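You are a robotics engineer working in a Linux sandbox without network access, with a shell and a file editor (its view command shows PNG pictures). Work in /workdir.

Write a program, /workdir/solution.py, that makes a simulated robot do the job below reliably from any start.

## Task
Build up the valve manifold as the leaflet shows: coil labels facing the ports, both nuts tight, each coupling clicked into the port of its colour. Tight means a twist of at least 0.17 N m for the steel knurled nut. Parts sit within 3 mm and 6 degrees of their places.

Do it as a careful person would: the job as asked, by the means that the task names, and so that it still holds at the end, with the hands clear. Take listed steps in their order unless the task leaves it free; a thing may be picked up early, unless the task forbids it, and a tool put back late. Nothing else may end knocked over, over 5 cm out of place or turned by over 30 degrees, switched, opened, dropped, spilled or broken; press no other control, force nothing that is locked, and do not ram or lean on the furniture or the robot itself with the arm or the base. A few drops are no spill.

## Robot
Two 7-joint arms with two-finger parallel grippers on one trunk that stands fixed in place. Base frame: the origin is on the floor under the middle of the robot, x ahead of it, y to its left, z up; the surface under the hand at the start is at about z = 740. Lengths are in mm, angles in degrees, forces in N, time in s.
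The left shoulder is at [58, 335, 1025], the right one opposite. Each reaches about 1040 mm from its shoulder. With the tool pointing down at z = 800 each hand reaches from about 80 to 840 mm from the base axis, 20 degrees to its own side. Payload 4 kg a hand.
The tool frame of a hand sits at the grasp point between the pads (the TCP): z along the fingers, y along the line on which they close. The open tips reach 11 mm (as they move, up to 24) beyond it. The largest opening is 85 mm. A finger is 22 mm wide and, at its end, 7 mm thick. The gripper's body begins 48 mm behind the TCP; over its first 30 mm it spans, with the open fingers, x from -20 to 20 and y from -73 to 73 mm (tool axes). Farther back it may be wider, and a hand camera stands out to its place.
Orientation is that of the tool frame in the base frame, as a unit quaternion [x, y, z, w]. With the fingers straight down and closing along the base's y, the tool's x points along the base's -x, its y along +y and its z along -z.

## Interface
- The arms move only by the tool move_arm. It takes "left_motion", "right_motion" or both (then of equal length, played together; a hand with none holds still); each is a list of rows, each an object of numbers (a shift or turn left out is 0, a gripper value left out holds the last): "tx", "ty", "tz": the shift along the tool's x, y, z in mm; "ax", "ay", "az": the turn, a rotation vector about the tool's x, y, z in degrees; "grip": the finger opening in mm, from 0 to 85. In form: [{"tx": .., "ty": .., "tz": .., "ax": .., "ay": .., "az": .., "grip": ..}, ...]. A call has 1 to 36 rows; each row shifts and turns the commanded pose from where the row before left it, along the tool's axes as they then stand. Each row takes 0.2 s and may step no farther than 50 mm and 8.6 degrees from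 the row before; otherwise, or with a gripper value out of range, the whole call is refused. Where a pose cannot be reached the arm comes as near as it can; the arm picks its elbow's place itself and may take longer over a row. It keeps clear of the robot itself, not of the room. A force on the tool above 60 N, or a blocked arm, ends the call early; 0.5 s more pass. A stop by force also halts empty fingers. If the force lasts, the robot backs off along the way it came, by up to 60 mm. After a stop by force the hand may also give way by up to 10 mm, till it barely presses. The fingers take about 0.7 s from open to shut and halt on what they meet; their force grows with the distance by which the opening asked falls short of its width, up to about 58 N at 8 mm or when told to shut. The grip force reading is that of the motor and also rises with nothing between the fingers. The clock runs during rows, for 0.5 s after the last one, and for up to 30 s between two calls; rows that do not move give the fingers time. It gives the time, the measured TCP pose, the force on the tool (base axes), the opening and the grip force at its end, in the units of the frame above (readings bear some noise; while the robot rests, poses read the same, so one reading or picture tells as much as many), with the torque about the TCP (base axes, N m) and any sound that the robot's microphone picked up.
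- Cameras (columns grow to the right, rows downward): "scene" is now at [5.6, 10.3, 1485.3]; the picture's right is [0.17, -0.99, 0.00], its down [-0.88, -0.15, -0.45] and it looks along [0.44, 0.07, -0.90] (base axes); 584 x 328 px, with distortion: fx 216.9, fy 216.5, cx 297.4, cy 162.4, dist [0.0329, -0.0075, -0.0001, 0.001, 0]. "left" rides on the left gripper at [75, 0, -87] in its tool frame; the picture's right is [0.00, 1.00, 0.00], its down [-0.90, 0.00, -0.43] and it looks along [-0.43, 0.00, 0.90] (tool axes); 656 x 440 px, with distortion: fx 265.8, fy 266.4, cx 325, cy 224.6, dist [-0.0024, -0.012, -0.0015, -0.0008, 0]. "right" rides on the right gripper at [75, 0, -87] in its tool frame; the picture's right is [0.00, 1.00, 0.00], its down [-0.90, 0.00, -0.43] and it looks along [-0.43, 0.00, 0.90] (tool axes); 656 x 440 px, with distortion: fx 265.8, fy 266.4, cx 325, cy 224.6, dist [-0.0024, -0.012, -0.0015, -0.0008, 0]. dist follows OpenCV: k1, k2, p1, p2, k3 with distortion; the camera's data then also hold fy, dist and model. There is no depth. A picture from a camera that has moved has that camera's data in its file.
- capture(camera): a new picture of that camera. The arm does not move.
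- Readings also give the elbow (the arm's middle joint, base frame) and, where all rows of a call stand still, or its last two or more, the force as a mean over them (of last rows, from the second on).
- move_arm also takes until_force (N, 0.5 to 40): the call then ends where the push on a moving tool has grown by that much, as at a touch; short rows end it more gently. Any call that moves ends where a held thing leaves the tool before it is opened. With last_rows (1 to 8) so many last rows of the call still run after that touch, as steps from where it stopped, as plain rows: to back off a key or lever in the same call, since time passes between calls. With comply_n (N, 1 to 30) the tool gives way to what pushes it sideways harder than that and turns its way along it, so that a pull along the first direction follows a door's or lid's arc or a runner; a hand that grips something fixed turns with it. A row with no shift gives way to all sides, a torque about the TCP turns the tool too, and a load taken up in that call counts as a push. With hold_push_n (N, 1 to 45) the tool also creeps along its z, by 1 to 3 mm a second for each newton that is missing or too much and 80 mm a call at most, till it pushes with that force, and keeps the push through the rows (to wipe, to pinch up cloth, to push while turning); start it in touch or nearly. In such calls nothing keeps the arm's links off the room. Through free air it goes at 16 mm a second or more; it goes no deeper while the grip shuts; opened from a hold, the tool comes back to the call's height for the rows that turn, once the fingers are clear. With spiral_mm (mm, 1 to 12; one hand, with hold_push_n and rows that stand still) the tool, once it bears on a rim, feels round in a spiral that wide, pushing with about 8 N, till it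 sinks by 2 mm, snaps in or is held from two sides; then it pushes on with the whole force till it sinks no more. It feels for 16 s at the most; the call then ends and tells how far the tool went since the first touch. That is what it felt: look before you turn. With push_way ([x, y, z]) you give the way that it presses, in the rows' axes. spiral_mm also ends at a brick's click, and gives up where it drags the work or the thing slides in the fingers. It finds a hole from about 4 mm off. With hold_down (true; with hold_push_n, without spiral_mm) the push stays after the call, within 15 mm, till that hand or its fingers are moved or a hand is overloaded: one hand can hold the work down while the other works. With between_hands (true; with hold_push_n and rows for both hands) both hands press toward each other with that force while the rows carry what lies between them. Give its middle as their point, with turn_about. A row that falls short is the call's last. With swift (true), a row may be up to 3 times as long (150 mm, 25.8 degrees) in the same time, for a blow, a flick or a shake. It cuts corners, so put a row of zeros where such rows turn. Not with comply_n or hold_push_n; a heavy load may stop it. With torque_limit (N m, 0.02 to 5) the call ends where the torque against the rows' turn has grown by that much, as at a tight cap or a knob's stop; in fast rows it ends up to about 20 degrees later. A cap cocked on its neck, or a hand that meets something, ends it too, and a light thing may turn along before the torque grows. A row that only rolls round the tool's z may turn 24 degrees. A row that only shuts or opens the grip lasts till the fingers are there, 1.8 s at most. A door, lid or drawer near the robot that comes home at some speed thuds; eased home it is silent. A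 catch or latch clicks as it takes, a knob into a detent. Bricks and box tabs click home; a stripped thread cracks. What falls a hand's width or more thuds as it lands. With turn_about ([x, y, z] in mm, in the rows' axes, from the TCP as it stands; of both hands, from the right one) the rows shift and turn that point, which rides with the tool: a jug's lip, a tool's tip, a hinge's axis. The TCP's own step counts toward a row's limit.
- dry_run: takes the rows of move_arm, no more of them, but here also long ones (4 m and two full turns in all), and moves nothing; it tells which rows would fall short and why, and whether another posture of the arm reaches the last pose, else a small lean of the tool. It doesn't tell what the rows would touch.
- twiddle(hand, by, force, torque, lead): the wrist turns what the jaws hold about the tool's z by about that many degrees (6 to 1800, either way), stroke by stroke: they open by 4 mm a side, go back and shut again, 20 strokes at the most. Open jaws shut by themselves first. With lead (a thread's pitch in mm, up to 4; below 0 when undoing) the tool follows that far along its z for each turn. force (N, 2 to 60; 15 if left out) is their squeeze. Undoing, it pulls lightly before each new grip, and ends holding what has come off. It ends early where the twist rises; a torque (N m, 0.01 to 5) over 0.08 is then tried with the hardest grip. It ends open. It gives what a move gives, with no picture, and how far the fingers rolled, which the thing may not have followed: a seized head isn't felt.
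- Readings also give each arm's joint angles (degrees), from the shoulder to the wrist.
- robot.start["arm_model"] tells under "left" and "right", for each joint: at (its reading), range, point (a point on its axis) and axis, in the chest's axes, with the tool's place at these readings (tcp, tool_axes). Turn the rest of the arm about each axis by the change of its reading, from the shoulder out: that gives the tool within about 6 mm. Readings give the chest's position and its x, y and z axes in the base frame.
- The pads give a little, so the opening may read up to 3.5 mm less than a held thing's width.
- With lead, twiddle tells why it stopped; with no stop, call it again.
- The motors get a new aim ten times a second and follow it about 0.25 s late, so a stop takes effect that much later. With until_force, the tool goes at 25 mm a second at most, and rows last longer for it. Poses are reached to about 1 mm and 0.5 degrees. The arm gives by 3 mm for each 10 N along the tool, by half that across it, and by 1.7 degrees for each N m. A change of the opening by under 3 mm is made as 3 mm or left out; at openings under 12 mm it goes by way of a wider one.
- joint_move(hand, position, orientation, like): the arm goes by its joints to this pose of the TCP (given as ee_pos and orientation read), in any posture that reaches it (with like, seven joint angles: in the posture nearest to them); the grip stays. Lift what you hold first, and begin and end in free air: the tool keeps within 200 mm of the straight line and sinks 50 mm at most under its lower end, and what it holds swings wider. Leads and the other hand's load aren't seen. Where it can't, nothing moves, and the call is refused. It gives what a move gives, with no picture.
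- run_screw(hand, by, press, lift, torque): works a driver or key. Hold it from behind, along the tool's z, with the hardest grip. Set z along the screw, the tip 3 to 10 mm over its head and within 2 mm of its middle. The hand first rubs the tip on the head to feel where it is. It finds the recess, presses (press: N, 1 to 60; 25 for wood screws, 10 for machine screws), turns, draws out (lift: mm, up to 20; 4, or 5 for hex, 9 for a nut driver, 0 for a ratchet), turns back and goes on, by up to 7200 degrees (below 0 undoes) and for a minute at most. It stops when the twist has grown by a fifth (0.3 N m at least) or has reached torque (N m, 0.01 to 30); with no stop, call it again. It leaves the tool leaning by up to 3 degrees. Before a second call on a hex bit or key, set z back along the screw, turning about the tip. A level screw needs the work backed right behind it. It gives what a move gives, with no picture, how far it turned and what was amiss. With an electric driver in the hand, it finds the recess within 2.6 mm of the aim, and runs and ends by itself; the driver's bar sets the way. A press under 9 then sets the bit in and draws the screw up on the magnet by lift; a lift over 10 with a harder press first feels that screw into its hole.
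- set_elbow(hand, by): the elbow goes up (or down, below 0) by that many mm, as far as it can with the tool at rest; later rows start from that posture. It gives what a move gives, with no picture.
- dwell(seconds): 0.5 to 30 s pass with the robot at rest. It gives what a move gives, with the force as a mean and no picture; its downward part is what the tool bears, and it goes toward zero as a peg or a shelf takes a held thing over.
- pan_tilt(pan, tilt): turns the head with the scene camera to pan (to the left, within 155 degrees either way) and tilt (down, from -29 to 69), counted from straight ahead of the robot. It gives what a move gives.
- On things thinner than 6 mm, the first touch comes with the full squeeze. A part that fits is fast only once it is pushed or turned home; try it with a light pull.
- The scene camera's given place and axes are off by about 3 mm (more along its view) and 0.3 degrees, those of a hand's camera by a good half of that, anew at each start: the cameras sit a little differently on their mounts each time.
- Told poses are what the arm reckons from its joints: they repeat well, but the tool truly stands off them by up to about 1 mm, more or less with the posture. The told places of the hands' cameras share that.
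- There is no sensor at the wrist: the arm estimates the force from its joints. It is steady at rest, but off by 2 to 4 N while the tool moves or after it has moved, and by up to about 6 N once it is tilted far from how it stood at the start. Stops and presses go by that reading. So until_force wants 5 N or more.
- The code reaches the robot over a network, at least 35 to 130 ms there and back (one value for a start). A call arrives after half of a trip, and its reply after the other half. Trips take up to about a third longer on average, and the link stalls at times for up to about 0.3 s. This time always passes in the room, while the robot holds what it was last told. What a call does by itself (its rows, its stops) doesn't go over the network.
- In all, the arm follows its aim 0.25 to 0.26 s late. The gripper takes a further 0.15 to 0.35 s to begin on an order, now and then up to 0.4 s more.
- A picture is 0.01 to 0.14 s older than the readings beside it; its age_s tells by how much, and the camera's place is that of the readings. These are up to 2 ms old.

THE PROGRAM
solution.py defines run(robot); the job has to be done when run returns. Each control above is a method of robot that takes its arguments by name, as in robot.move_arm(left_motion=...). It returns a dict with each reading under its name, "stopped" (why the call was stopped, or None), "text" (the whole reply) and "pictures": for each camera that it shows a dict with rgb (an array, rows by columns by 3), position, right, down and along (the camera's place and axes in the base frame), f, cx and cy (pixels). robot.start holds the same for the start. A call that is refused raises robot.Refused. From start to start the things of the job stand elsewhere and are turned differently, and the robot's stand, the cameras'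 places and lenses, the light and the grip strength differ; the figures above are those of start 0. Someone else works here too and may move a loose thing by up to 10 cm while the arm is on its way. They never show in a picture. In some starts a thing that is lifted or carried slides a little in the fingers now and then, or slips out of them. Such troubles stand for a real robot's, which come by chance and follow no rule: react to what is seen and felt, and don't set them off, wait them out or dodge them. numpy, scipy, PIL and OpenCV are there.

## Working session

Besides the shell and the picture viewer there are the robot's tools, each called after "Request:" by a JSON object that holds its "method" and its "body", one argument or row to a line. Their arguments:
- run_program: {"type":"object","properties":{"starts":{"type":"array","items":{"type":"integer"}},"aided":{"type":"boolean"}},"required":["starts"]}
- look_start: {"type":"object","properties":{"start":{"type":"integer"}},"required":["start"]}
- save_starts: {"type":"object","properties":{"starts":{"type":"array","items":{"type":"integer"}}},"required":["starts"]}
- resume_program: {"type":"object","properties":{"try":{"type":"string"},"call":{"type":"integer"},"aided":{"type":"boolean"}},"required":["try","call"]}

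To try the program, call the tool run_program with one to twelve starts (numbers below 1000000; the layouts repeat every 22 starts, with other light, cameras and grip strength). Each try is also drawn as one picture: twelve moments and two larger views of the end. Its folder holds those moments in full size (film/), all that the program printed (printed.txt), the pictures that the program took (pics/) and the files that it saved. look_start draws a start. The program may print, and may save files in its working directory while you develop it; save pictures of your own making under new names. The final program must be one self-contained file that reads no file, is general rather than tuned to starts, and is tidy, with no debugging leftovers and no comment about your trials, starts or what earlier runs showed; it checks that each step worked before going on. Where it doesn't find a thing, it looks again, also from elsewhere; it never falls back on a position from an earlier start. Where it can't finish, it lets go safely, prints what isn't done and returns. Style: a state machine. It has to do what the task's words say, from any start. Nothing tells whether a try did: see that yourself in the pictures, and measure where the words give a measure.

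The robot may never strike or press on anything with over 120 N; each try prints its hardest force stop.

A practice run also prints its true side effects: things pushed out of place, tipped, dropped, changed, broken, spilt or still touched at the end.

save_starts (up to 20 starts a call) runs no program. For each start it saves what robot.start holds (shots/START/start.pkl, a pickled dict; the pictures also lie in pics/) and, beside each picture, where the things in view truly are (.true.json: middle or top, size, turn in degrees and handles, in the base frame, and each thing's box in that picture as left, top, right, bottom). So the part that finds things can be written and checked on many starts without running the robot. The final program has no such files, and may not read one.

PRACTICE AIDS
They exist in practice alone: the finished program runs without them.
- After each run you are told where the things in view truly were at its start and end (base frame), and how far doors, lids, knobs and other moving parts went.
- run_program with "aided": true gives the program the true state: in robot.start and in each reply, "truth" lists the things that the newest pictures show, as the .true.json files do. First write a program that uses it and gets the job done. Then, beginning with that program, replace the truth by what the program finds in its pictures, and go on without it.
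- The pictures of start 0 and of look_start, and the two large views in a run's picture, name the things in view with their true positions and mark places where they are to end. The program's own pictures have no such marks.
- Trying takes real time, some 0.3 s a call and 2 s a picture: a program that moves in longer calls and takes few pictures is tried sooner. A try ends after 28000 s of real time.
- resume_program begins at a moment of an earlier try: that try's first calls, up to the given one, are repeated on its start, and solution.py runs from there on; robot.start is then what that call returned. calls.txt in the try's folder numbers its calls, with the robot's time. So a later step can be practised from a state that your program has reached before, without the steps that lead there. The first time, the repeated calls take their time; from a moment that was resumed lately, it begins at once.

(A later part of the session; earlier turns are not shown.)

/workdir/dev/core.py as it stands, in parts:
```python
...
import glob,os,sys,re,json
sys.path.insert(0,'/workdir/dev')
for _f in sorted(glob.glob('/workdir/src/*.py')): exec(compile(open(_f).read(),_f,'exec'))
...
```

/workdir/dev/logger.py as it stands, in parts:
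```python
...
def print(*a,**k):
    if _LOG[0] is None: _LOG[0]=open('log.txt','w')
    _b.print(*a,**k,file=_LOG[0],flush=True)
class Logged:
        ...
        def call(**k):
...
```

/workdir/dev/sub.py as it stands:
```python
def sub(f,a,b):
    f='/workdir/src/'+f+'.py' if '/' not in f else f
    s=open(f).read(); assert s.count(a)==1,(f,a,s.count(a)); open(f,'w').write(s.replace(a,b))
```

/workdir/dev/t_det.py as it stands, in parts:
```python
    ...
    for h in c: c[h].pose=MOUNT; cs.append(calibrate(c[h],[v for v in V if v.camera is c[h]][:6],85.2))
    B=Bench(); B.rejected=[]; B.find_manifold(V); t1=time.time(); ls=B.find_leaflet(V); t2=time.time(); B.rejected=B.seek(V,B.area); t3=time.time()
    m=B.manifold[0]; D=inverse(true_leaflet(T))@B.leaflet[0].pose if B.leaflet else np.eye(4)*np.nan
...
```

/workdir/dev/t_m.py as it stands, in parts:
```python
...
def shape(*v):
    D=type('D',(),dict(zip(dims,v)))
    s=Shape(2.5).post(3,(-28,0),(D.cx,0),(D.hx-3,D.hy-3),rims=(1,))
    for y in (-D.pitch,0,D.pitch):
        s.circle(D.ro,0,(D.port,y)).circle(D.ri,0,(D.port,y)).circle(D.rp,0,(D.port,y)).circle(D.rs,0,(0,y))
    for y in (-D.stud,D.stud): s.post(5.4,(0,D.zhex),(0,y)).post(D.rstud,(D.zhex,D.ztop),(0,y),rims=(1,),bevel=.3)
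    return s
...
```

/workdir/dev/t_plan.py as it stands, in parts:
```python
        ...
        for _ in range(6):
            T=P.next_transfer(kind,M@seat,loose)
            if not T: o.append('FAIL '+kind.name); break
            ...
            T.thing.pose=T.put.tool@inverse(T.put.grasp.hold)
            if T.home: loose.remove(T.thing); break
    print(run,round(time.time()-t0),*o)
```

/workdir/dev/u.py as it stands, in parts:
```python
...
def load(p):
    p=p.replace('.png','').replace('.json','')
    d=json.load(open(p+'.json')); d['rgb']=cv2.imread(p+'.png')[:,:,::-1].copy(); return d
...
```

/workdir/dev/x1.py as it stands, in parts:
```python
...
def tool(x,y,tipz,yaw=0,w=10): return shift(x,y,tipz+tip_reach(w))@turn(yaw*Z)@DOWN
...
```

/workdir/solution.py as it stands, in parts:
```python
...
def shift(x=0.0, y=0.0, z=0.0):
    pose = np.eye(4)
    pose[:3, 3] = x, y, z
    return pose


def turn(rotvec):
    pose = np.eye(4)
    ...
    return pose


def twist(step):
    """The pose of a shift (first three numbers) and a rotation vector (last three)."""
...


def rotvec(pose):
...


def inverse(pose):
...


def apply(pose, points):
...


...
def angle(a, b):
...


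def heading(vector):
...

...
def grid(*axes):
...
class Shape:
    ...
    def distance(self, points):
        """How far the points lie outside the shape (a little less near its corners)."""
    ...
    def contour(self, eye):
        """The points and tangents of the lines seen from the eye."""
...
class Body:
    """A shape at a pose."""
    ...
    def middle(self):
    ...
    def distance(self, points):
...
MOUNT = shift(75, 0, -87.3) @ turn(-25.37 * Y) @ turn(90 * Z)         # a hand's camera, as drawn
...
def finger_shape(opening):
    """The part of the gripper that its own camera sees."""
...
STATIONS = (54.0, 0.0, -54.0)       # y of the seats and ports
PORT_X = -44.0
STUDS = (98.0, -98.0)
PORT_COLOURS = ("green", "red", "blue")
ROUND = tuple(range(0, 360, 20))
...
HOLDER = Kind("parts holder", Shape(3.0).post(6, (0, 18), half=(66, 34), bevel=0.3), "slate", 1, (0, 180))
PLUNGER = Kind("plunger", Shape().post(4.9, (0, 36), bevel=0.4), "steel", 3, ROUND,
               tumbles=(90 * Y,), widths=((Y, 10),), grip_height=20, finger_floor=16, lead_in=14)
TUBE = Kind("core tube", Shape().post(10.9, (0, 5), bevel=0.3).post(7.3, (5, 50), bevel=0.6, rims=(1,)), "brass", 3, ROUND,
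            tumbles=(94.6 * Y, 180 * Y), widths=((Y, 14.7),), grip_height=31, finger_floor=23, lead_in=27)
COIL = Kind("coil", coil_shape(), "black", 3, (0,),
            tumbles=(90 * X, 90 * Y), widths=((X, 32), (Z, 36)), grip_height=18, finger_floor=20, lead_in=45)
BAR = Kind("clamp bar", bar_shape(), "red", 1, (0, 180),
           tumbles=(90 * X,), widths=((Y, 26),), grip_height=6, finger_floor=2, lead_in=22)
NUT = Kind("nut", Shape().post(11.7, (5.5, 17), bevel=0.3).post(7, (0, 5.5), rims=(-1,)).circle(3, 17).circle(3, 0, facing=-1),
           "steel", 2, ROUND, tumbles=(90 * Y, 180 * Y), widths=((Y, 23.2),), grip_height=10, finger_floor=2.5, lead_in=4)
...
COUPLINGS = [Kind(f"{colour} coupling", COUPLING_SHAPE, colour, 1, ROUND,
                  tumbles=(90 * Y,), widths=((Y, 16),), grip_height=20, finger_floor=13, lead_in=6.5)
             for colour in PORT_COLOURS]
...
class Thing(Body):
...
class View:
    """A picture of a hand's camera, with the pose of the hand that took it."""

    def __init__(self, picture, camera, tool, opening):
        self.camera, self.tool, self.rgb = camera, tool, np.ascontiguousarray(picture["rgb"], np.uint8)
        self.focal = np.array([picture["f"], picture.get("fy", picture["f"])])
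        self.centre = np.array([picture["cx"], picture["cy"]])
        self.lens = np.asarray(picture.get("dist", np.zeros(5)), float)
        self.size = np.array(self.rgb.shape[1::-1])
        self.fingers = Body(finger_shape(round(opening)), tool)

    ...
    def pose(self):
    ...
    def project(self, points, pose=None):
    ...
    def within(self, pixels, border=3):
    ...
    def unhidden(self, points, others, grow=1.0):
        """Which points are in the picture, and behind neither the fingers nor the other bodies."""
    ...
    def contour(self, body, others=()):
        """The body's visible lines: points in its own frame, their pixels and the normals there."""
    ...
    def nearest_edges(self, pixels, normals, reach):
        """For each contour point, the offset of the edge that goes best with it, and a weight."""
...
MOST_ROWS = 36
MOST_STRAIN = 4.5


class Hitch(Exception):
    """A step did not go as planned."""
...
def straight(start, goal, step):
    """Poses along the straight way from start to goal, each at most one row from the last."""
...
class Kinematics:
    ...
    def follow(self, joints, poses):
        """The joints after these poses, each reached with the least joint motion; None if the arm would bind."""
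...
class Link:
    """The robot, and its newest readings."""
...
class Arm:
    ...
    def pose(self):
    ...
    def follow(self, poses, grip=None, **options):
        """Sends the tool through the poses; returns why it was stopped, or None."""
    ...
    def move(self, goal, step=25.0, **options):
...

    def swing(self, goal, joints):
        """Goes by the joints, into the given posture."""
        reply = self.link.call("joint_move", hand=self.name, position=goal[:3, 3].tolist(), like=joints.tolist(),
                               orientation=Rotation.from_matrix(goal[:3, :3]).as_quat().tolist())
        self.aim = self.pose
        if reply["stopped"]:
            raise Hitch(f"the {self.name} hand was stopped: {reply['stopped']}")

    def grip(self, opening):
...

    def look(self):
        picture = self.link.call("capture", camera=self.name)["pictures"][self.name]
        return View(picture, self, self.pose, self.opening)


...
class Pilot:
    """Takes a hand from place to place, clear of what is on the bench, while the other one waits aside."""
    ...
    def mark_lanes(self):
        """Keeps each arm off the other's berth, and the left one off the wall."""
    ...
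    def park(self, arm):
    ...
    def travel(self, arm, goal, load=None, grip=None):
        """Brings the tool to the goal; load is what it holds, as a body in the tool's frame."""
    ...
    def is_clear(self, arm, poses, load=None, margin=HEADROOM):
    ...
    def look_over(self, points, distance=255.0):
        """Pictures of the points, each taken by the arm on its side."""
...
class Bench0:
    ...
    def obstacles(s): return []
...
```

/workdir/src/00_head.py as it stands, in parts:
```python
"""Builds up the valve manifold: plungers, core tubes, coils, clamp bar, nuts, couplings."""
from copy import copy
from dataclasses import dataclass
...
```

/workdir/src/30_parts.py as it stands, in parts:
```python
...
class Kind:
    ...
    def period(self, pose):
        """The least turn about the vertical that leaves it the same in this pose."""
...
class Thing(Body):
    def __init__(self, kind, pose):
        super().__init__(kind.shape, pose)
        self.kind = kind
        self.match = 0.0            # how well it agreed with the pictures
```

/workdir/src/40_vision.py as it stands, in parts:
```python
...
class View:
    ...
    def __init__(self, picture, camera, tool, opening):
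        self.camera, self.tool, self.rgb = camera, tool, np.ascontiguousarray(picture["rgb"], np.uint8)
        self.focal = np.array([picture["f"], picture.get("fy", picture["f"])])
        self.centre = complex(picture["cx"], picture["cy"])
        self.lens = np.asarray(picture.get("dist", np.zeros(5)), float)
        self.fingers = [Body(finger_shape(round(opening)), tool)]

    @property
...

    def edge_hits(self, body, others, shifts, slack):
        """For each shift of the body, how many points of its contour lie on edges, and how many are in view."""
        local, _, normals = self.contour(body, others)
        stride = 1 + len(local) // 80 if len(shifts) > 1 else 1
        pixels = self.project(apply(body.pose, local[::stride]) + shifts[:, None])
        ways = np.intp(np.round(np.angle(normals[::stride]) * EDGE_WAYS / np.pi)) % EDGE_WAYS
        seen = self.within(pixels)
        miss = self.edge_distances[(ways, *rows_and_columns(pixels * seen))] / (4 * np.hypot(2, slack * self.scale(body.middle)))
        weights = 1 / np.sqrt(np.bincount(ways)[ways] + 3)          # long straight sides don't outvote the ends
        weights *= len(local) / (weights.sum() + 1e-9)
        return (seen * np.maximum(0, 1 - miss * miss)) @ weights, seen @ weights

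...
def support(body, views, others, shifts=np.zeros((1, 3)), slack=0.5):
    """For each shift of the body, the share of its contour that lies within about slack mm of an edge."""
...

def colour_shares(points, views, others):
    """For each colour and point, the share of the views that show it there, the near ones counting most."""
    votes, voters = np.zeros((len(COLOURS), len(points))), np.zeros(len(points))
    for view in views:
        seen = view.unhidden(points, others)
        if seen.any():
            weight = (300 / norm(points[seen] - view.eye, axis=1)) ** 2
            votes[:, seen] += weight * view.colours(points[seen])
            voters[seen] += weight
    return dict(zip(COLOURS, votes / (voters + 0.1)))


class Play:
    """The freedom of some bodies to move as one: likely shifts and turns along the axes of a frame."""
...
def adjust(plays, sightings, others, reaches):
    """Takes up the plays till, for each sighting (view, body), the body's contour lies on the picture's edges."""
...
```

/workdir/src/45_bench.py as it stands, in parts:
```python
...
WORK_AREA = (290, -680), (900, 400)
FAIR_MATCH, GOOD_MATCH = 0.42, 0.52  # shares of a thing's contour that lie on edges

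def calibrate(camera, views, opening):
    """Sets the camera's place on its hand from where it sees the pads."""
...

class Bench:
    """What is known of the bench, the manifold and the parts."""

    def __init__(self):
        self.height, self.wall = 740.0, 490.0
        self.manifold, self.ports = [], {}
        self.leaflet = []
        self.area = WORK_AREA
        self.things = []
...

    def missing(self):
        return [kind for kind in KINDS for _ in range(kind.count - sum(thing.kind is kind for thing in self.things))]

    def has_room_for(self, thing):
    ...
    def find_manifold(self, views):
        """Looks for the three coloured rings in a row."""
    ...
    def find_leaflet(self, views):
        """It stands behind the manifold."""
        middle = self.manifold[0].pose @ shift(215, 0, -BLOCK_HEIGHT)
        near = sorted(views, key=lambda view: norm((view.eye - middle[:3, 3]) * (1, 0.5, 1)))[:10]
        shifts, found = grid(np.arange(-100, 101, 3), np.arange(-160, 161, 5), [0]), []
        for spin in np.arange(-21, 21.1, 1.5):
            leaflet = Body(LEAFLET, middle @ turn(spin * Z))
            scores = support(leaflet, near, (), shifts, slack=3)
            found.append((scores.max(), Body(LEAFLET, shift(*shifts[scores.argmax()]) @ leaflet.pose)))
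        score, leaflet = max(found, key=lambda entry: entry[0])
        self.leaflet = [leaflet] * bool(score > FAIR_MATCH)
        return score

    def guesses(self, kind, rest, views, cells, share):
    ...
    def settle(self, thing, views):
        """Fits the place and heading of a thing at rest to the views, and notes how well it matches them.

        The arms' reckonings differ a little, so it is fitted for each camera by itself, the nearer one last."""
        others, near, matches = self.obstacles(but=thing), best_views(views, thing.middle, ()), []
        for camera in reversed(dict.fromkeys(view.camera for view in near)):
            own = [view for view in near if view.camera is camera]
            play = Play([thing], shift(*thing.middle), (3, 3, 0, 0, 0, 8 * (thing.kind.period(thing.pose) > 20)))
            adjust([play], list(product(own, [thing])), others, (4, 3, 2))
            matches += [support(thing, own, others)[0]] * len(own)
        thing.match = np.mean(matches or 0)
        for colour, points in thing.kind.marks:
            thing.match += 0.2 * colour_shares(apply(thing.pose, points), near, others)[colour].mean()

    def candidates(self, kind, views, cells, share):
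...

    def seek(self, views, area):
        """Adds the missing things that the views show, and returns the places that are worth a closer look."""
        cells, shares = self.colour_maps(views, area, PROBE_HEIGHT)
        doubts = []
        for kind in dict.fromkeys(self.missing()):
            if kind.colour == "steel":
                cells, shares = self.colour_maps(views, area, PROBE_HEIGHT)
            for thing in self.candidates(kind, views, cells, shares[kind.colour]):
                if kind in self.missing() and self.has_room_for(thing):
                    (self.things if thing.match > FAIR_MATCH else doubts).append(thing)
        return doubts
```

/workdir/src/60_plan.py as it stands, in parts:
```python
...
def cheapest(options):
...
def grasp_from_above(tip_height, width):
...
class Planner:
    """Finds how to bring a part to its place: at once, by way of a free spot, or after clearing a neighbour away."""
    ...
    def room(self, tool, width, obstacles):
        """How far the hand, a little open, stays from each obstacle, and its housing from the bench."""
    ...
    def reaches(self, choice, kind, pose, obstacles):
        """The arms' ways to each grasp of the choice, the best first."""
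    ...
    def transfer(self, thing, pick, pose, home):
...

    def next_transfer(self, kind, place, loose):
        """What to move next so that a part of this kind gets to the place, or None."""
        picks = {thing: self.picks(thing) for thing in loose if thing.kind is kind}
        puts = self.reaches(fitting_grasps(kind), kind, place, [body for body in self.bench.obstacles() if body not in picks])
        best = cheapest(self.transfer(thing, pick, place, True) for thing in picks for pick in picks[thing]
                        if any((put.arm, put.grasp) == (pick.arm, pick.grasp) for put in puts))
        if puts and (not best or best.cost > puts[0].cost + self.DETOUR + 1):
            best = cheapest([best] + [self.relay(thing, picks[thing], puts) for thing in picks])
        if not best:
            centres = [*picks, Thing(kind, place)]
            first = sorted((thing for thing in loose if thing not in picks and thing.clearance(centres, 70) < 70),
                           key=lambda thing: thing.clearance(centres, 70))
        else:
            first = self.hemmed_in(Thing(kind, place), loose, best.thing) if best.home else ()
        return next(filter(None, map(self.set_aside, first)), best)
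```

```bash
cd /workdir && cat > /tmp/e.py <<'E'
import sys; sys.path.insert(0,'/workdir/dev')
from sub import sub
sub('30_parts','''        self.match = 0.0            # how well it agreed with the pictures
''','''        self.match = 0.0            # how well it agreed with the pictures
        self.fitted = False

    def play(self, sideways, upward, spin):
        """Its freedom while it rests on something."""
        return Play([self], shift(*self.middle), (sideways, sideways, upward, 0, 0, spin * (self.kind.period(self.pose) > 20)))
''')
sub('40_vision','''def colour_shares(points''','''def sharpness(body, views, others):
    """The share of the body's contour that lies on edges to within a part of a pixel."""
    contours = [(view, *view.contour(body, others)[1:]) for view in views]
    found = [view.nearest_edges(pixels, normals, 2) for view, pixels, normals in contours if len(pixels)]
    offsets, weights = np.hstack(found + [np.zeros((2, 5))])
    return (weights * np.exp(-(offsets / 0.7) ** 2)).mean()


def colour_shares(points''')
sub('45_bench','''        self.leaflet = [leaflet] * bool(score > FAIR_MATCH)
        return score
''','''        self.leaflet = [leaflet] * bool(score > FAIR_MATCH)
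''')
sub('45_bench','''            play = Play([thing], shift(*thing.middle), (3, 3, 0, 0, 0, 8 * (thing.kind.period(thing.pose) > 20)))
            adjust([play], list(product(own, [thing])), others, (4, 3, 2))
            matches += [support(thing, own, others)[0]] * len(own)
        thing.match = np.mean(matches or 0)
        for colour, points in thing.kind.marks:
            thing.match += 0.2 * colour_shares(apply(thing.pose, points), near, others)[colour].mean()
''','''            adjust([thing.play(3, 0, 8)], list(product(own, [thing])), others, (4, 3, 2))
            matches += [support(thing, own, others)[0]] * len(own)
        thing.match = np.mean(matches or 0) + marking(thing, near, others)
''')
sub('45_bench','''class Bench:''','''def marking(thing, views, others):
    """The credit for a thing's marks, where the views show them."""
    return sum(0.2 * colour_shares(apply(thing.pose, points), views, others)[colour].mean() for colour, points in thing.kind.marks)


class Bench:''')
sub('45_bench','''    def missing(self):''','''    def loose(self):
        return [thing for thing in self.things if not thing.fitted and thing.kind is not HOLDER]

    def missing(self):''')
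sub('45_bench','''    def seek(self, views, area):
        """Adds the missing things that the views show, and returns the places that are worth a closer look."""''','''    def seek(self, views, area, least_match):
        """Adds the missing things that the views show, and returns those that are worth a closer look."""''')
sub('45_bench','''                    (self.things if thing.match > FAIR_MATCH else doubts).append(thing)
        return doubts
''','''                    (self.things if thing.match > least_match else doubts).append(thing)
        return sorted((thing for thing in doubts if thing.match > POOR_MATCH), key=lambda thing: -thing.match)

    def review(self, view, point):
        """Fits the things round the point afresh; those that are no longer there are taken off the list and returned."""
        gone, shifts = [], grid(np.arange(-4, 4.1), np.arange(-4, 4.1), [0])
        for thing in self.things:
            others = self.obstacles(but=thing)
            if not thing.fitted and thing.distance(point[None])[0] < 150 and view.shows(thing, others):
                thing.pose = shift(*shifts[support(thing, [view], others, shifts, slack=1).argmax()]) @ thing.pose
                self.settle(thing, [view])
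                gone += [thing] * bool(thing.match < POOR_MATCH)
        self.things = [thing for thing in self.things if thing not in gone]
        return gone

    def pinpoint(self, thing, views):
        """Fits a thing to close views of one camera; tells whether it lies the way round that it seemed to."""
        others, rivals = self.obstacles(but=thing), [thing]
        if thing.kind.spins is ROUND and abs(thing.pose[2, 2]) < 0.05:
            rivals.append(Thing(thing.kind, thing.pose @ shift(*2 * thing.shape.middle) @ turn(180 * X)))
        for rival in rivals:
            adjust([rival.play(1.5, 0.5, 3)], list(product(views, [rival])), others, (3, 2, 2))
        best = max(rivals, key=lambda rival: sharpness(rival, views, others) + marking(rival, views, others))
        thing.pose = best.pose
        return best is thing

    def as_seen(self, pose, view, held=()):
        """A pose on the manifold, corrected by where this view shows the manifold."""
        bodies = [copy(body) for body in self.manifold]
        adjust([Play(bodies, shift(*pose[:3, 3]), (1.5, 1.5, 1, 0.1, 0.1, 0.2))], list(product([view], bodies)),
               [*bodies, *self.things, *held], (4, 3, 2))
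        change = bodies[0].pose @ inverse(self.manifold[0].pose)
        return shift(*apply(change, pose[:3, 3])) @ turn(heading(change[:3, 0]) * Z) @ shift(*-pose[:3, 3]) @ pose
''')
sub('45_bench','FAIR_MATCH, GOOD_MATCH = 0.42, 0.52  #','POOR_MATCH, FAIR_MATCH, GOOD_MATCH = 0.3, 0.42, 0.52        #')
sub('40_vision','''    def edge_hits(self''','''    def shows(self, body, others):
        """Whether most of the body is in sight."""
        return self.within(self.project(body.middle), 20) and self.unhidden(apply(body.pose, body.shape.skin), others).mean() > 0.7

    def edge_hits(self''')
sub('50_arm','''    def swing(self''','''    def lift(self, height):
        self.move(shift(z=height) @ self.aim, step=12)

    def lower(self, goal, step):
        """Goes over the goal and down to it, or till the hand touches something; returns how far short it stays."""
        above = shift(z=self.aim[2, 3] - goal[2, 3]) @ goal
        stopped = self.follow(straight(self.aim, above, step) + straight(above, goal, step), until_force=TOUCH)
        if stopped and "as much as was asked" not in stopped:
            raise Hitch(f"the {self.name} hand was stopped: {stopped}")
        return self.pose[2, 3] - goal[2, 3]

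    def bear_down(self, force, rows):
        """Pushes along the tool, giving way sideways; returns what the robot tells of it."""
        return self.play([{"tz": 0.0}] * rows, hold_push_n=force, comply_n=2)["text"]

    def twiddle(self, degrees, torque):
        """Turns a nut down; returns how far the fingers rolled, and whether its twist rose to the torque."""
        text = self.link.call("twiddle", hand=self.name, by=float(degrees), torque=torque, lead=THREAD_PITCH)["text"]
        self.aim = self.pose
        rolled = re.search(r"fingers rolled: (-?[\\d.]+)", text)
        return float(rolled[1]) if rolled else 0.0, "rose to the torque" in text

    def swing(self''')
sub('50_arm','''MOST_STRAIN = 4.5
''','''MOST_STRAIN = 4.5
TOUCH = 12.0                        # N
''')
sub('30_parts','''PORT_COLOURS = (''','''THREAD_PITCH = 1.0
PORT_COLOURS = (''')
sub('00_head','from copy','import re\nfrom copy')
sub('60_plan','''    def next_transfer(self, kind, place, loose):
        """What to move next so that a part of this kind gets to the place, or None."""
''','''    def next_transfer(self, kind, place):
        """What to move next so that a part of this kind gets to the place, or None."""
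        loose = self.bench.loose()
''')
sub('/workdir/dev/t_plan.py','M@seat,loose)','M@seat)')
sub('/workdir/dev/t_plan.py','loose.remove(T.thing)','T.thing.fitted=True')
sub('/workdir/dev/t_det.py','B.seek(V,B.area)','B.seek(V,B.area,FAIR_MATCH); ls=0')
E
python3 /tmp/e.py
cat > src/70_job.py <<'E'
# ---------------------------------------------------------------- the job

SURVEY_XS, SURVEY_YS = (380, 510, 640), (-570, -400, -230, -60, 110, 280)
OVERTRAVEL = 2.5                    # a part is sent this far past its place, so that it is sure to land
NUT_TORQUE = 0.3                    # N m; tight is 0.17
CLICK_FORCE = 45.0
MOST_HITCHES = 8                    # in one task


def ring(radius, count):
    return radius * np.array([apply(turn(k * 360 / count * Z), X) for k in range(count)])


def square(point, half):
    return point[:2] - half, point[:2] + half


@dataclass(eq=False)
class Slot:
    """A part's place on the manifold."""
    kind: Kind
    seat: np.ndarray
    proud: float = 0.0              # how far above the seat the part stands till it is screwed or pushed home
    thing: Thing = None

    @property
    def place(self):
        return shift(z=self.proud) @ self.seat


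@dataclass(eq=False)
class Task:
    verb: str
    slot: Slot
    first_state: object
    hitches: int = 0


class Job:
    """The state machine: each state is a method that returns the next state."""

    def __init__(self, robot):
        link = Link(robot)
        self.arms = [Arm(link, "left"), Arm(link, "right")]
        self.bench = Bench()
        self.pilot = Pilot(self.arms, self.bench)
        self.planner = Planner(self.arms, self.bench)
        self.tasks = [Task("find the manifold", None, self.survey)]
        self.slots = []
        self.gone = []              # things that are no longer where they were
        self.transfer = None
        self.load = None            # the part in the hand, in the tool's frame
        self.place = None           # where it is to be let go

    @property
    def slot(self):
        return self.tasks[0].slot

    def run(self):
        state = self.resume
        while state:
            try:
                state = state()
            except Hitch as hitch:
                print(f"Hitch: {hitch}")
                self.tasks[0].hitches += 1
                state = self.recover if self.tasks[0].hitches <= MOST_HITCHES else self.give_up

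    def resume(self):
        return self.search if self.gone else self.tasks[0].first_state

    def next_task(self):
        self.tasks.pop(0)
        return self.resume if self.tasks else None

    # -- finding things

    def survey(self):
        bench, views = self.bench, []
        for offset in ((0, 0, 0), (-60, -80, 0)):
            views += self.pilot.look_over(grid(SURVEY_XS, SURVEY_YS, [bench.height]) + offset)
            for arm in self.arms:
                arm.camera.pose = MOUNT
                calibrate(arm.camera, [view for view in views if view.camera is arm.camera][:6], arm.opening)
            bench.find_manifold(views)
            if bench.manifold:
                break
        else:
            raise Hitch("the manifold is not to be seen")
        bench.find_leaflet(views)
        self.pilot.mark_lanes()
        views += self.pilot.look_over(grid([bench.area[1][0] - 110], SURVEY_YS, [bench.height]))
        self.sift(views, bench.area)
        self.read_leaflet()
        return self.next_task

    def read_leaflet(self):
        """Lists the tasks, in the leaflet's order."""
        block = self.bench.manifold[0].pose
        stack = [Slot(kind, block @ shift(0, y, z) @ turn(-90 * Z))
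                 for kind, z in ((PLUNGER, -14), (TUBE, -5), (COIL, 0)) for y in STATIONS]
        stack.append(Slot(BAR, block @ shift(z=36) @ turn(90 * Z)))
        nuts = [Slot(NUT, block @ shift(0, y, 48), proud=6.2) for y in STUDS]
        couplings = [Slot(kind, block @ shift(PORT_X, self.bench.ports[kind.colour], -11.5), proud=5) for kind in COUPLINGS]
        self.slots = stack + nuts + couplings
        self.tasks += [Task("fit", slot, self.choose) for slot in stack + nuts]
        self.tasks += [Task("tighten", slot, self.tighten) for slot in (nuts[1], nuts[0], nuts[1])]
        for slot in couplings:
            self.tasks += [Task("fit", slot, self.choose), Task("click in", slot, self.press)]
        self.tasks.append(Task("check the assembly", None, self.inspect))

    def sift(self, views, area):
        """Seeks the missing things in the views, and looks closer at those in doubt."""
        for thing in self.bench.seek(views, area, GOOD_MATCH):
            if thing.kind in self.bench.missing() and self.bench.has_room_for(thing):
                self.bench.seek(self.pilot.look_over(thing.middle + ring(45, 3), 215), square(thing.middle, 130), FAIR_MATCH)

    def search(self):
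        """Looks for what is missing: round where it was last, then all over the bench."""
        bench = self.bench
        while self.gone:
            last = np.r_[self.gone.pop().middle[:2], bench.height]
            if bench.missing():
                self.sift(self.pilot.look_over(last + ring(80, 5)), square(last, 200))
        if bench.missing():
            (near, right), (far, left) = bench.area
            points = grid(np.linspace(near + 90, far - 90, 5), np.linspace(right + 70, left - 70, 7), [bench.height])
            self.sift(self.pilot.look_over(points), bench.area)
        return self.resume

    # -- moving a part

    def choose(self):
        kind = self.slot.kind
        self.transfer = self.planner.next_transfer(kind, self.slot.place)
        if not self.transfer:
            raise Hitch(f"no {kind.name} is found within reach")
        return self.approach

    def hover(self, reach, load=None):
        """Brings the hand over a place, and checks that the things round it are where they were."""
        self.pilot.travel(reach.arm, shift(z=HOVER) @ reach.tool, load, None if load else reach.opening)
        view = reach.arm.look(load)
        self.gone += self.bench.review(view, reach.tool[:3, 3])
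        if self.gone:
            raise Hitch(f"the {self.gone[0].kind.name} is not where it was")
        return view

    def approach(self):
        thing, pick = self.transfer.thing, self.transfer.pick
        arm, hold = pick.arm, inverse(thing.pose) @ pick.tool
        views = [self.hover(pick)]
        for height in (25, 0):
            if not self.bench.pinpoint(thing, views):
                raise Hitch(f"the {thing.kind.name} lies the other way round")
            pick.tool = thing.pose @ hold
            if self.planner.room(pick.tool, pick.opening - FINGER_PLAY, self.bench.obstacles(but=thing)).min() < 0:
                raise Hitch(f"there is no room for the fingers at the {thing.kind.name}")
            if arm.lower(shift(z=height) @ pick.tool, step=5) > 2.5:
                raise Hitch(f"the fingers met something over the {thing.kind.name}")
            views.append(arm.look())
        if not self.bench.pinpoint(thing, views):
            raise Hitch(f"the {thing.kind.name} lies the other way round")
        pick.tool = thing.pose @ hold
        return self.grasp

    def grasp(self):
        thing, pick = self.transfer.thing, self.transfer.pick
        pick.arm.grip(0)
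        self.bench.things.remove(thing)
        miss = inverse(pick.arm.pose) @ pick.tool           # the pads take up what there is of it across them
        self.load = Body(thing.shape, twist((miss[0, 3], 0, miss[2, 3], 0, rotvec(miss)[1], 0)) @ inverse(pick.grasp.hold))
        if not self.holds_part():
            raise Hitch(f"the fingers missed the {thing.kind.name}")
        pick.arm.lift(HOVER)
        return self.carry

    def holds_part(self):
        pick = self.transfer.pick
        return abs(pick.arm.opening - pick.grasp.width) < (14 if pick.grasp.skewed else 2.5)

    def carry(self):
        put = self.transfer.put
        view = self.hover(put, self.load)
        if not self.holds_part():
            raise Hitch(f"the {self.transfer.thing.kind.name} has slipped out")
        self.place = put.tool @ inverse(put.grasp.hold)
        if self.transfer.home:
            self.place = self.bench.as_seen(self.place, view)
        return self.set_down

    def set_down(self):
        arm, kind, home = self.transfer.put.arm, self.transfer.thing.kind, self.transfer.home
        goal = self.place @ inverse(self.load.pose)
        for height in (10, 5):
            arm.move(shift(z=kind.lead_in * home + height) @ goal, step=12)
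        for offset in [0 * Z, *ring(1.3, 4), *ring(2.6, 8)] if home else [0 * Z]:
            short = arm.lower(shift(*offset - OVERTRAVEL * Z) @ goal, step=2) - OVERTRAVEL
            if short < min(4, kind.lead_in / 2) or not home:
                return self.run_down if home and kind is NUT else self.let_go
            arm.lift(5)
        raise Hitch(f"the {kind.name} does not go into its place")

    def run_down(self):
        """Leaves the nut a little short of the bar, which would tip if one nut were tight before the other is on."""
        arm, slot = self.transfer.put.arm, self.slot
        arm.move(shift(z=arm.pose[2, 3] - arm.aim[2, 3] - 1) @ arm.aim)
        self.load = None
        for _ in range(4):
            rolled, tight = arm.twiddle(min(900, (slot.proud - 0.7) / THREAD_PITCH * 360), NUT_TORQUE)
            slot.proud -= rolled / 360 * THREAD_PITCH
            if tight or slot.proud < 1:
                break
        self.place = slot.place
        return self.withdraw

    def let_go(self):
        put = self.transfer.put
        put.arm.follow([shift(z=put.arm.pose[2, 3] - put.arm.aim[2, 3]) @ put.arm.aim])
        self.place, self.load = put.arm.pose @ self.load.pose, None
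        put.arm.grip(put.opening)
        return self.withdraw

    def withdraw(self):
        thing, put = self.transfer.thing, self.transfer.put
        thing.fitted = self.transfer.home
        thing.pose = self.slot.place if thing.fitted else put.tool @ inverse(put.grasp.hold)
        self.bench.things.append(thing)
        put.arm.lift(HOVER)
        if thing.fitted:
            self.slot.thing = thing
            return self.verify
        self.gone += self.bench.review(put.arm.look(), thing.middle)
        return self.resume

    def sits(self, slot, view):
        part, others = Thing(slot.kind, self.bench.as_seen(slot.place, view)), self.bench.obstacles(but=slot.thing)
        place = part.pose
        adjust([Play([part], place, (0.5, 0.5, 2, 0.7, 0.7, 4 * (slot.kind.spins is not ROUND)))], [(view, part)], others, (4, 3, 2))
        part.match = support(part, [view], others)[0]
        print("SITS", slot.kind.name, round(part.match, 2), (inverse(place) @ part.pose)[:3, 3].round(1), rotvec(inverse(place) @ part.pose).round(1))
        return part.match > POOR_MATCH

    def verify(self):
        self.sits(self.slot, self.transfer.put.arm.look())
        return self.next_task

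    # -- fastening

    def come_down_on(self, grasp):
        """Brings the open fingers round the part in the slot, from straight above."""
        slot = self.slot
        reach = cheapest(self.planner.reaches([grasp], slot.kind, slot.place, self.bench.obstacles(but=slot.thing)))
        if not reach:
            raise Hitch(f"the {slot.kind.name} can't be reached from above")
        goal = self.bench.as_seen(slot.place, self.hover(reach)) @ inverse(slot.place) @ reach.tool
        reach.arm.move(shift(z=22) @ goal, step=12)
        if reach.arm.lower(goal, step=4) > 2.5:
            raise Hitch(f"the fingers met something over the {slot.kind.name}")
        return reach

    def tighten(self):
        arm = self.come_down_on(grasp_from_above(6, NUT.widths[0][1])).arm
        tight = any(arm.twiddle(720, NUT_TORQUE)[1] for _ in range(2))
        arm.lift(HOVER)
        if not tight:
            raise Hitch("the nut does not get tight")
        self.slot.proud, self.slot.thing.pose = 0, self.slot.seat
        self.sits(self.slot, arm.look())
        return self.next_task

    def press(self):
        """The finger tips, shut on the barb, push on the coupling's shoulder."""
        reach = self.come_down_on(grasp_from_above(34.5, 7.7))
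        arm = reach.arm
        arm.grip(0)
        clicked = "snap" in arm.bear_down(CLICK_FORCE, MOST_ROWS)
        arm.bear_down(1, 20)
        arm.aim = arm.pose
        arm.grip(reach.opening)
        arm.lift(HOVER)
        if not clicked:
            raise Hitch(f"the {self.slot.kind.name} did not click")
        self.slot.proud, self.slot.thing.pose = 0, self.slot.seat
        self.sits(self.slot, arm.look())
        return self.next_task

    # -- ending

    def inspect(self):
        for arm in self.arms:
            self.pilot.park(arm)
        print("The manifold is built up.")
        return self.next_task

    def recover(self):
        if self.load and self.holds_part():
            self.transfer.put.arm.lift(20)
            if self.tasks[0].hitches % 2 == 0:
                self.transfer.put, self.transfer.home = self.transfer.pick, False
            return self.carry
        if self.load:
            thing, arm = self.transfer.thing, self.transfer.pick.arm
            thing.pose, self.load = arm.pose @ self.load.pose, None
            self.gone.append(thing)
            arm.grip(self.transfer.pick.opening)
        for arm in self.arms:
            if not self.pilot.is_clear(arm, [arm.pose]):
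                arm.lift(HOVER)
        return self.search if self.bench.manifold else self.resume

    def give_up(self):
        for task in self.tasks:
            print(f"Not done: {task.verb} {task.slot.kind.name if task.slot else ''}")


def run(robot):
    Job(robot).run()
E
cat > /tmp/e.py <<'E'
import sys; sys.path.insert(0,'/workdir/dev')
from sub import sub
sub('50_arm','''    def look(self):
        picture = self.link.call("capture", camera=self.name)["pictures"][self.name]
        return View(picture, self.camera, self.pose, self.opening)''','''    def look(self, load=None):
        picture = self.link.call("capture", camera=self.name)["pictures"][self.name]
        return View(picture, self.camera, self.pose, self.opening, load)''')
sub('40_vision','def __init__(self, picture, camera, tool, opening):','def __init__(self, picture, camera, tool, opening, load=None):')
sub('40_vision','''        self.fingers = [Body(finger_shape(round(opening)), tool)]''','''        self.fingers = [Body(finger_shape(round(opening)), tool)]
        self.held = [Body(load.shape, tool @ load.pose)] if load else []''')
sub('45_bench','''    def as_seen(self, pose, view, held=()):''','''    def as_seen(self, pose, view):''')
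sub('45_bench','''*self.things, *held]''','''*self.things, *view.held]''')
sub('45_bench','''            others = self.obstacles(but=thing)
            if not thing.fitted''','''            others = self.obstacles(but=thing) + view.held
            if not thing.fitted''')
E
python3 /tmp/e.py
cat > dev/x4.py <<'E'

def _wrap(cls,name,after):
    f=getattr(cls,name)
    def g(s,*a,**k):
        before=[x.pose.copy() for x in a if isinstance(x,Body)]; t=_time.process_time()
        r=f(s,*a,**k); after(s,r,a,before,_time.process_time()-t); return r
    g.__name__=name; setattr(cls,name,g)
def _f(v): return str(np.round(v,1).tolist()).replace(' ','')
def _t(t): return f'{t.kind.name}{_f(t.middle)}:{t.match:.2f}'
_wrap(Bench,'seek',lambda s,r,a,b,t:print(' seek',len(a[0]),f'{t:.0f}s','missing',[k.name for k in s.missing()],'doubts',*map(_t,r),'| weakest',*map(_t,sorted(s.things,key=lambda t:t.match)[:2])))
_wrap(Bench,'review',lambda s,r,a,b,t:print(' review gone:',*map(_t,r),'| ok:',*[f'{x.kind.name[:4]}:{x.match:.2f}' for x in s.things if not x.fitted and x.distance(a[1][None])[0]<150]))
_wrap(Bench,'pinpoint',lambda s,r,a,b,t:print(' pinpoint',r,_f(a[0].middle),'moved',_f(a[0].middle-apply(b[0],a[0].shape.middle)),f'sharp {sharpness(a[0],a[1],s.obstacles(a[0])):.2f}'))
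_wrap(Bench,'as_seen',lambda s,r,a,b,t:print(' as_seen',_f(r[:3,3]),_f(r[:3,3]-a[0][:3,3])))
_wrap(Planner,'next_transfer',lambda s,T,a,b,t:print(' plan',f'{t:.0f}s',T and f"{_t(T.thing)} home={T.home} {'SKEW'*T.pick.grasp.skewed} {T.pick.arm.name} lean {angle(T.pick.tool[:3,2],-Z):.0f}/{angle(T.put.tool[:3,2],-Z):.0f} cost {T.pick.cost:.1f},{T.put.cost:.1f} to {_f(T.put.tool[:3,3])}"))
_wrap(Arm,'lower',lambda s,r,a,b,t:print(f' lower short {r:.1f} lat',_f((s.pose-a[0])[:2,3])))
_REAL={'n':0}
def _states():
    import inspect
    for name,f in list(vars(Job).items()):
        if inspect.isfunction(f) and len(inspect.signature(f).parameters)==1 and name not in('run','holds_part','resume'):
            def mk(f,name):
                def g(s):
                    print('==',name,s.tasks[0].verb if s.tasks else '',s.slot.kind.name if s.tasks and s.slot else '')
                    _pickle.dump(dict(n=_REAL['r'].n,state=name,things=[(t.kind.name,t.pose,t.fitted) for t in s.bench.things],block=[b.pose for b in s.bench.manifold],leaflet=[b.pose for b in s.bench.leaflet],cams={a.name:a.camera.pose for a in s.arms},load=s.load and s.load.pose,
                        thing=s.transfer and (s.transfer.thing.kind.name,s.transfer.thing.pose),home=s.transfer and s.transfer.home,arm=s.transfer and s.transfer.pick.arm.name,slot=s.tasks and s.slot and s.slot.place,ports=s.bench.ports,left=len(s.tasks)),_REAL['f']); _REAL['f'].flush()
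                    if s.tasks and s.slot and s.slot.kind.name==DEV_STOP and name=='choose': return None
                    if DEV_SKIP_NUTS and name in('run_down','tighten'): return s.let_go if name=='run_down' else s.next_task
                    return f(s)
                return g
            setattr(Job,name,mk(f,name))
_states()
def run(robot):
    r=_REAL['r']=Logged(robot); _REAL['f']=open('states.pkl','wb'); job=Job(r)
    try: job.run()
    except Exception:
        import traceback; print(traceback.format_exc()); _b.print(traceback.format_exc()[-400:])
    _b.print('tasks left',len(job.tasks))
E
cat > dev/mk.sh <<'E'
# usage: mk.sh [stop kind] [skip nuts]
cd /workdir; (cat src/*.py dev/logger.py; echo "DEV_STOP='$1'; DEV_SKIP_NUTS=${2:-0}"; cat dev/x4.py) > solution.py; python3 -c "import solution"
E
bash dev/mk.sh none 0
```

```text
(no output)
```

```bash
cd /workdir && bash dev/mk.sh none 1 && wc -l solution.py
```

```text
1734 solution.py
```

Request:
{"method": "run_program", "body": {
  "starts": [0,3],
  "aided": true
}}

```text
start 0: the program ran to its end; ended at 740 s after 416 calls; force stops 1, the hardest at 60 N; side effects: none; picture: runs/015_start0/film.png
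truly, at the start (base frame, mm): valve plunger middle [488.0, -152.0, 758.0], turned 24.0 degrees; brass core tube middle [417.0, 117.0, 765.0], turned 82.0 degrees; black solenoid coil middle [652.0, -322.0, 758.0], turned -7.0 degrees; valve plunger middle [625.0, 49.0, 758.0], turned 47.0 degrees; brass core tube middle [427.0, 0.0, 765.0], turned 38.0 degrees; black solenoid coil middle [458.0, -354.0, 758.0], turned 10.0 degrees; valve plunger middle [519.0, -90.0, 758.0], turned -125.0 degrees; brass core tube middle [472.0, 33.0, 765.0], turned 2.0 degrees; black solenoid coil middle [421.0, -99.0, 758.0], turned 101.0 degrees; red clamp bar middle [736.0, -33.0, 746.0], turned -91.0 degrees; blue outlet coupling middle [675.0, 199.0, 748.0], turned 142.0 degrees; red outlet coupling middle [624.0, 133.0, 748.0], turned -93.0 degrees; green outlet coupling middle [464.0, 305.0, 748.0], turned -61.0 degrees; steel knurled nut middle [479.0, -28.0, 748.0], turned 47.0 degrees; steel knurled nut middle [631.0, -475.0, 748.0], turned 13.0 degrees; valve parts holder middle [555.0, 145.0, 749.0], turned -90.0 degrees
truly, at the end (base frame, mm): brass core tube middle [617.0, -110.0, 790.0], turned 67.0 degrees; black solenoid coil middle [624.0, -56.0, 788.0], turned -90.0 degrees; brass core tube middle [618.0, -164.0, 790.0], turned 21.0 degrees; black solenoid coil middle [624.0, -164.0, 788.0], turned -90.0 degrees; brass core tube middle [617.0, -56.0, 790.0], turned -28.0 degrees; black solenoid coil middle [624.0, -110.0, 788.0], turned -90.0 degrees; red clamp bar middle [617.0, -110.0, 812.0], turned -90.0 degrees; blue outlet coupling middle [573.0, -56.0, 781.0], turned -103.0 degrees; red outlet coupling middle [573.0, -110.0, 781.0], turned 167.0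 degrees; green outlet coupling middle [573.0, -164.0, 781.0], turned 167.0 degrees; steel knurled nut middle [617.0, -208.0, 832.0], turned 16.0 degrees; steel knurled nut middle [617.0, -12.0, 832.0], turned 44.0 degrees; valve parts holder middle [555.0, 145.0, 749.0], turned -90.0 degrees
tasks left 0

start 3: the program ran to its end; ended at 716 s after 372 calls; force stops 0; side effects: none; picture: runs/015_start3/film.png
truly, at the start (base frame, mm): valve plunger middle [390.0, 43.0, 758.0], turned 82.0 degrees; brass core tube middle [774.0, -102.0, 765.0], turned 8.0 degrees; black solenoid coil middle [453.0, -142.0, 758.0], turned -19.0 degrees; valve plunger middle [605.0, 247.0, 763.0], turned 125.0 degrees; brass core tube middle [485.0, 27.0, 765.0], turned 54.0 degrees; black solenoid coil middle [707.0, -404.0, 758.0], turned -169.0 degrees; valve plunger middle [541.0, 66.0, 758.0], turned 47.0 degrees; brass core tube middle [528.0, -50.0, 765.0], turned 111.0 degrees; black solenoid coil middle [495.0, -431.0, 758.0], turned -158.0 degrees; red clamp bar middle [695.0, -30.0, 746.0], turned 101.0 degrees; blue outlet coupling middle [459.0, 166.0, 748.0], turned 27.0 degrees; red outlet coupling middle [616.0, 107.0, 748.0], turned 86.0 degrees; green outlet coupling middle [484.0, 284.0, 748.0], turned 119.0 degrees; steel knurled nut middle [555.0, -410.0, 748.0], turned 170.0 degrees; steel knurled nut middle [686.0, -237.0, 748.0], turned 40.0 degrees; valve parts holder middle [612.0, 195.0, 749.0], turned -108.0 degrees
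truly, at the end (base frame, mm): black solenoid coil middle [624.0, -164.0, 788.0], turned -90.0 degrees; black solenoid coil middle [624.0, -56.0, 788.0], turned -90.0 degrees; black solenoid coil middle [623.0, -110.0, 788.0], turned -90.0 degrees; red clamp bar middle [617.0, -110.0, 812.0], turned 90.0 degrees; blue outlet coupling middle [459.0, 166.0, 748.0], turned 27.0 degrees; red outlet coupling middle [616.0, 107.0, 748.0], turned 86.0 degrees; green outlet coupling middle [484.0, 284.0, 748.0], turned 119.0 degrees; steel knurled nut middle [617.0, -208.0, 832.0], turned -175.0 degrees; steel knurled nut middle [617.0, -12.0, 832.0], turned 42.0 degrees; valve parts holder middle [612.0, 195.0, 749.0], turned -108.0 degrees
tasks left 7
```

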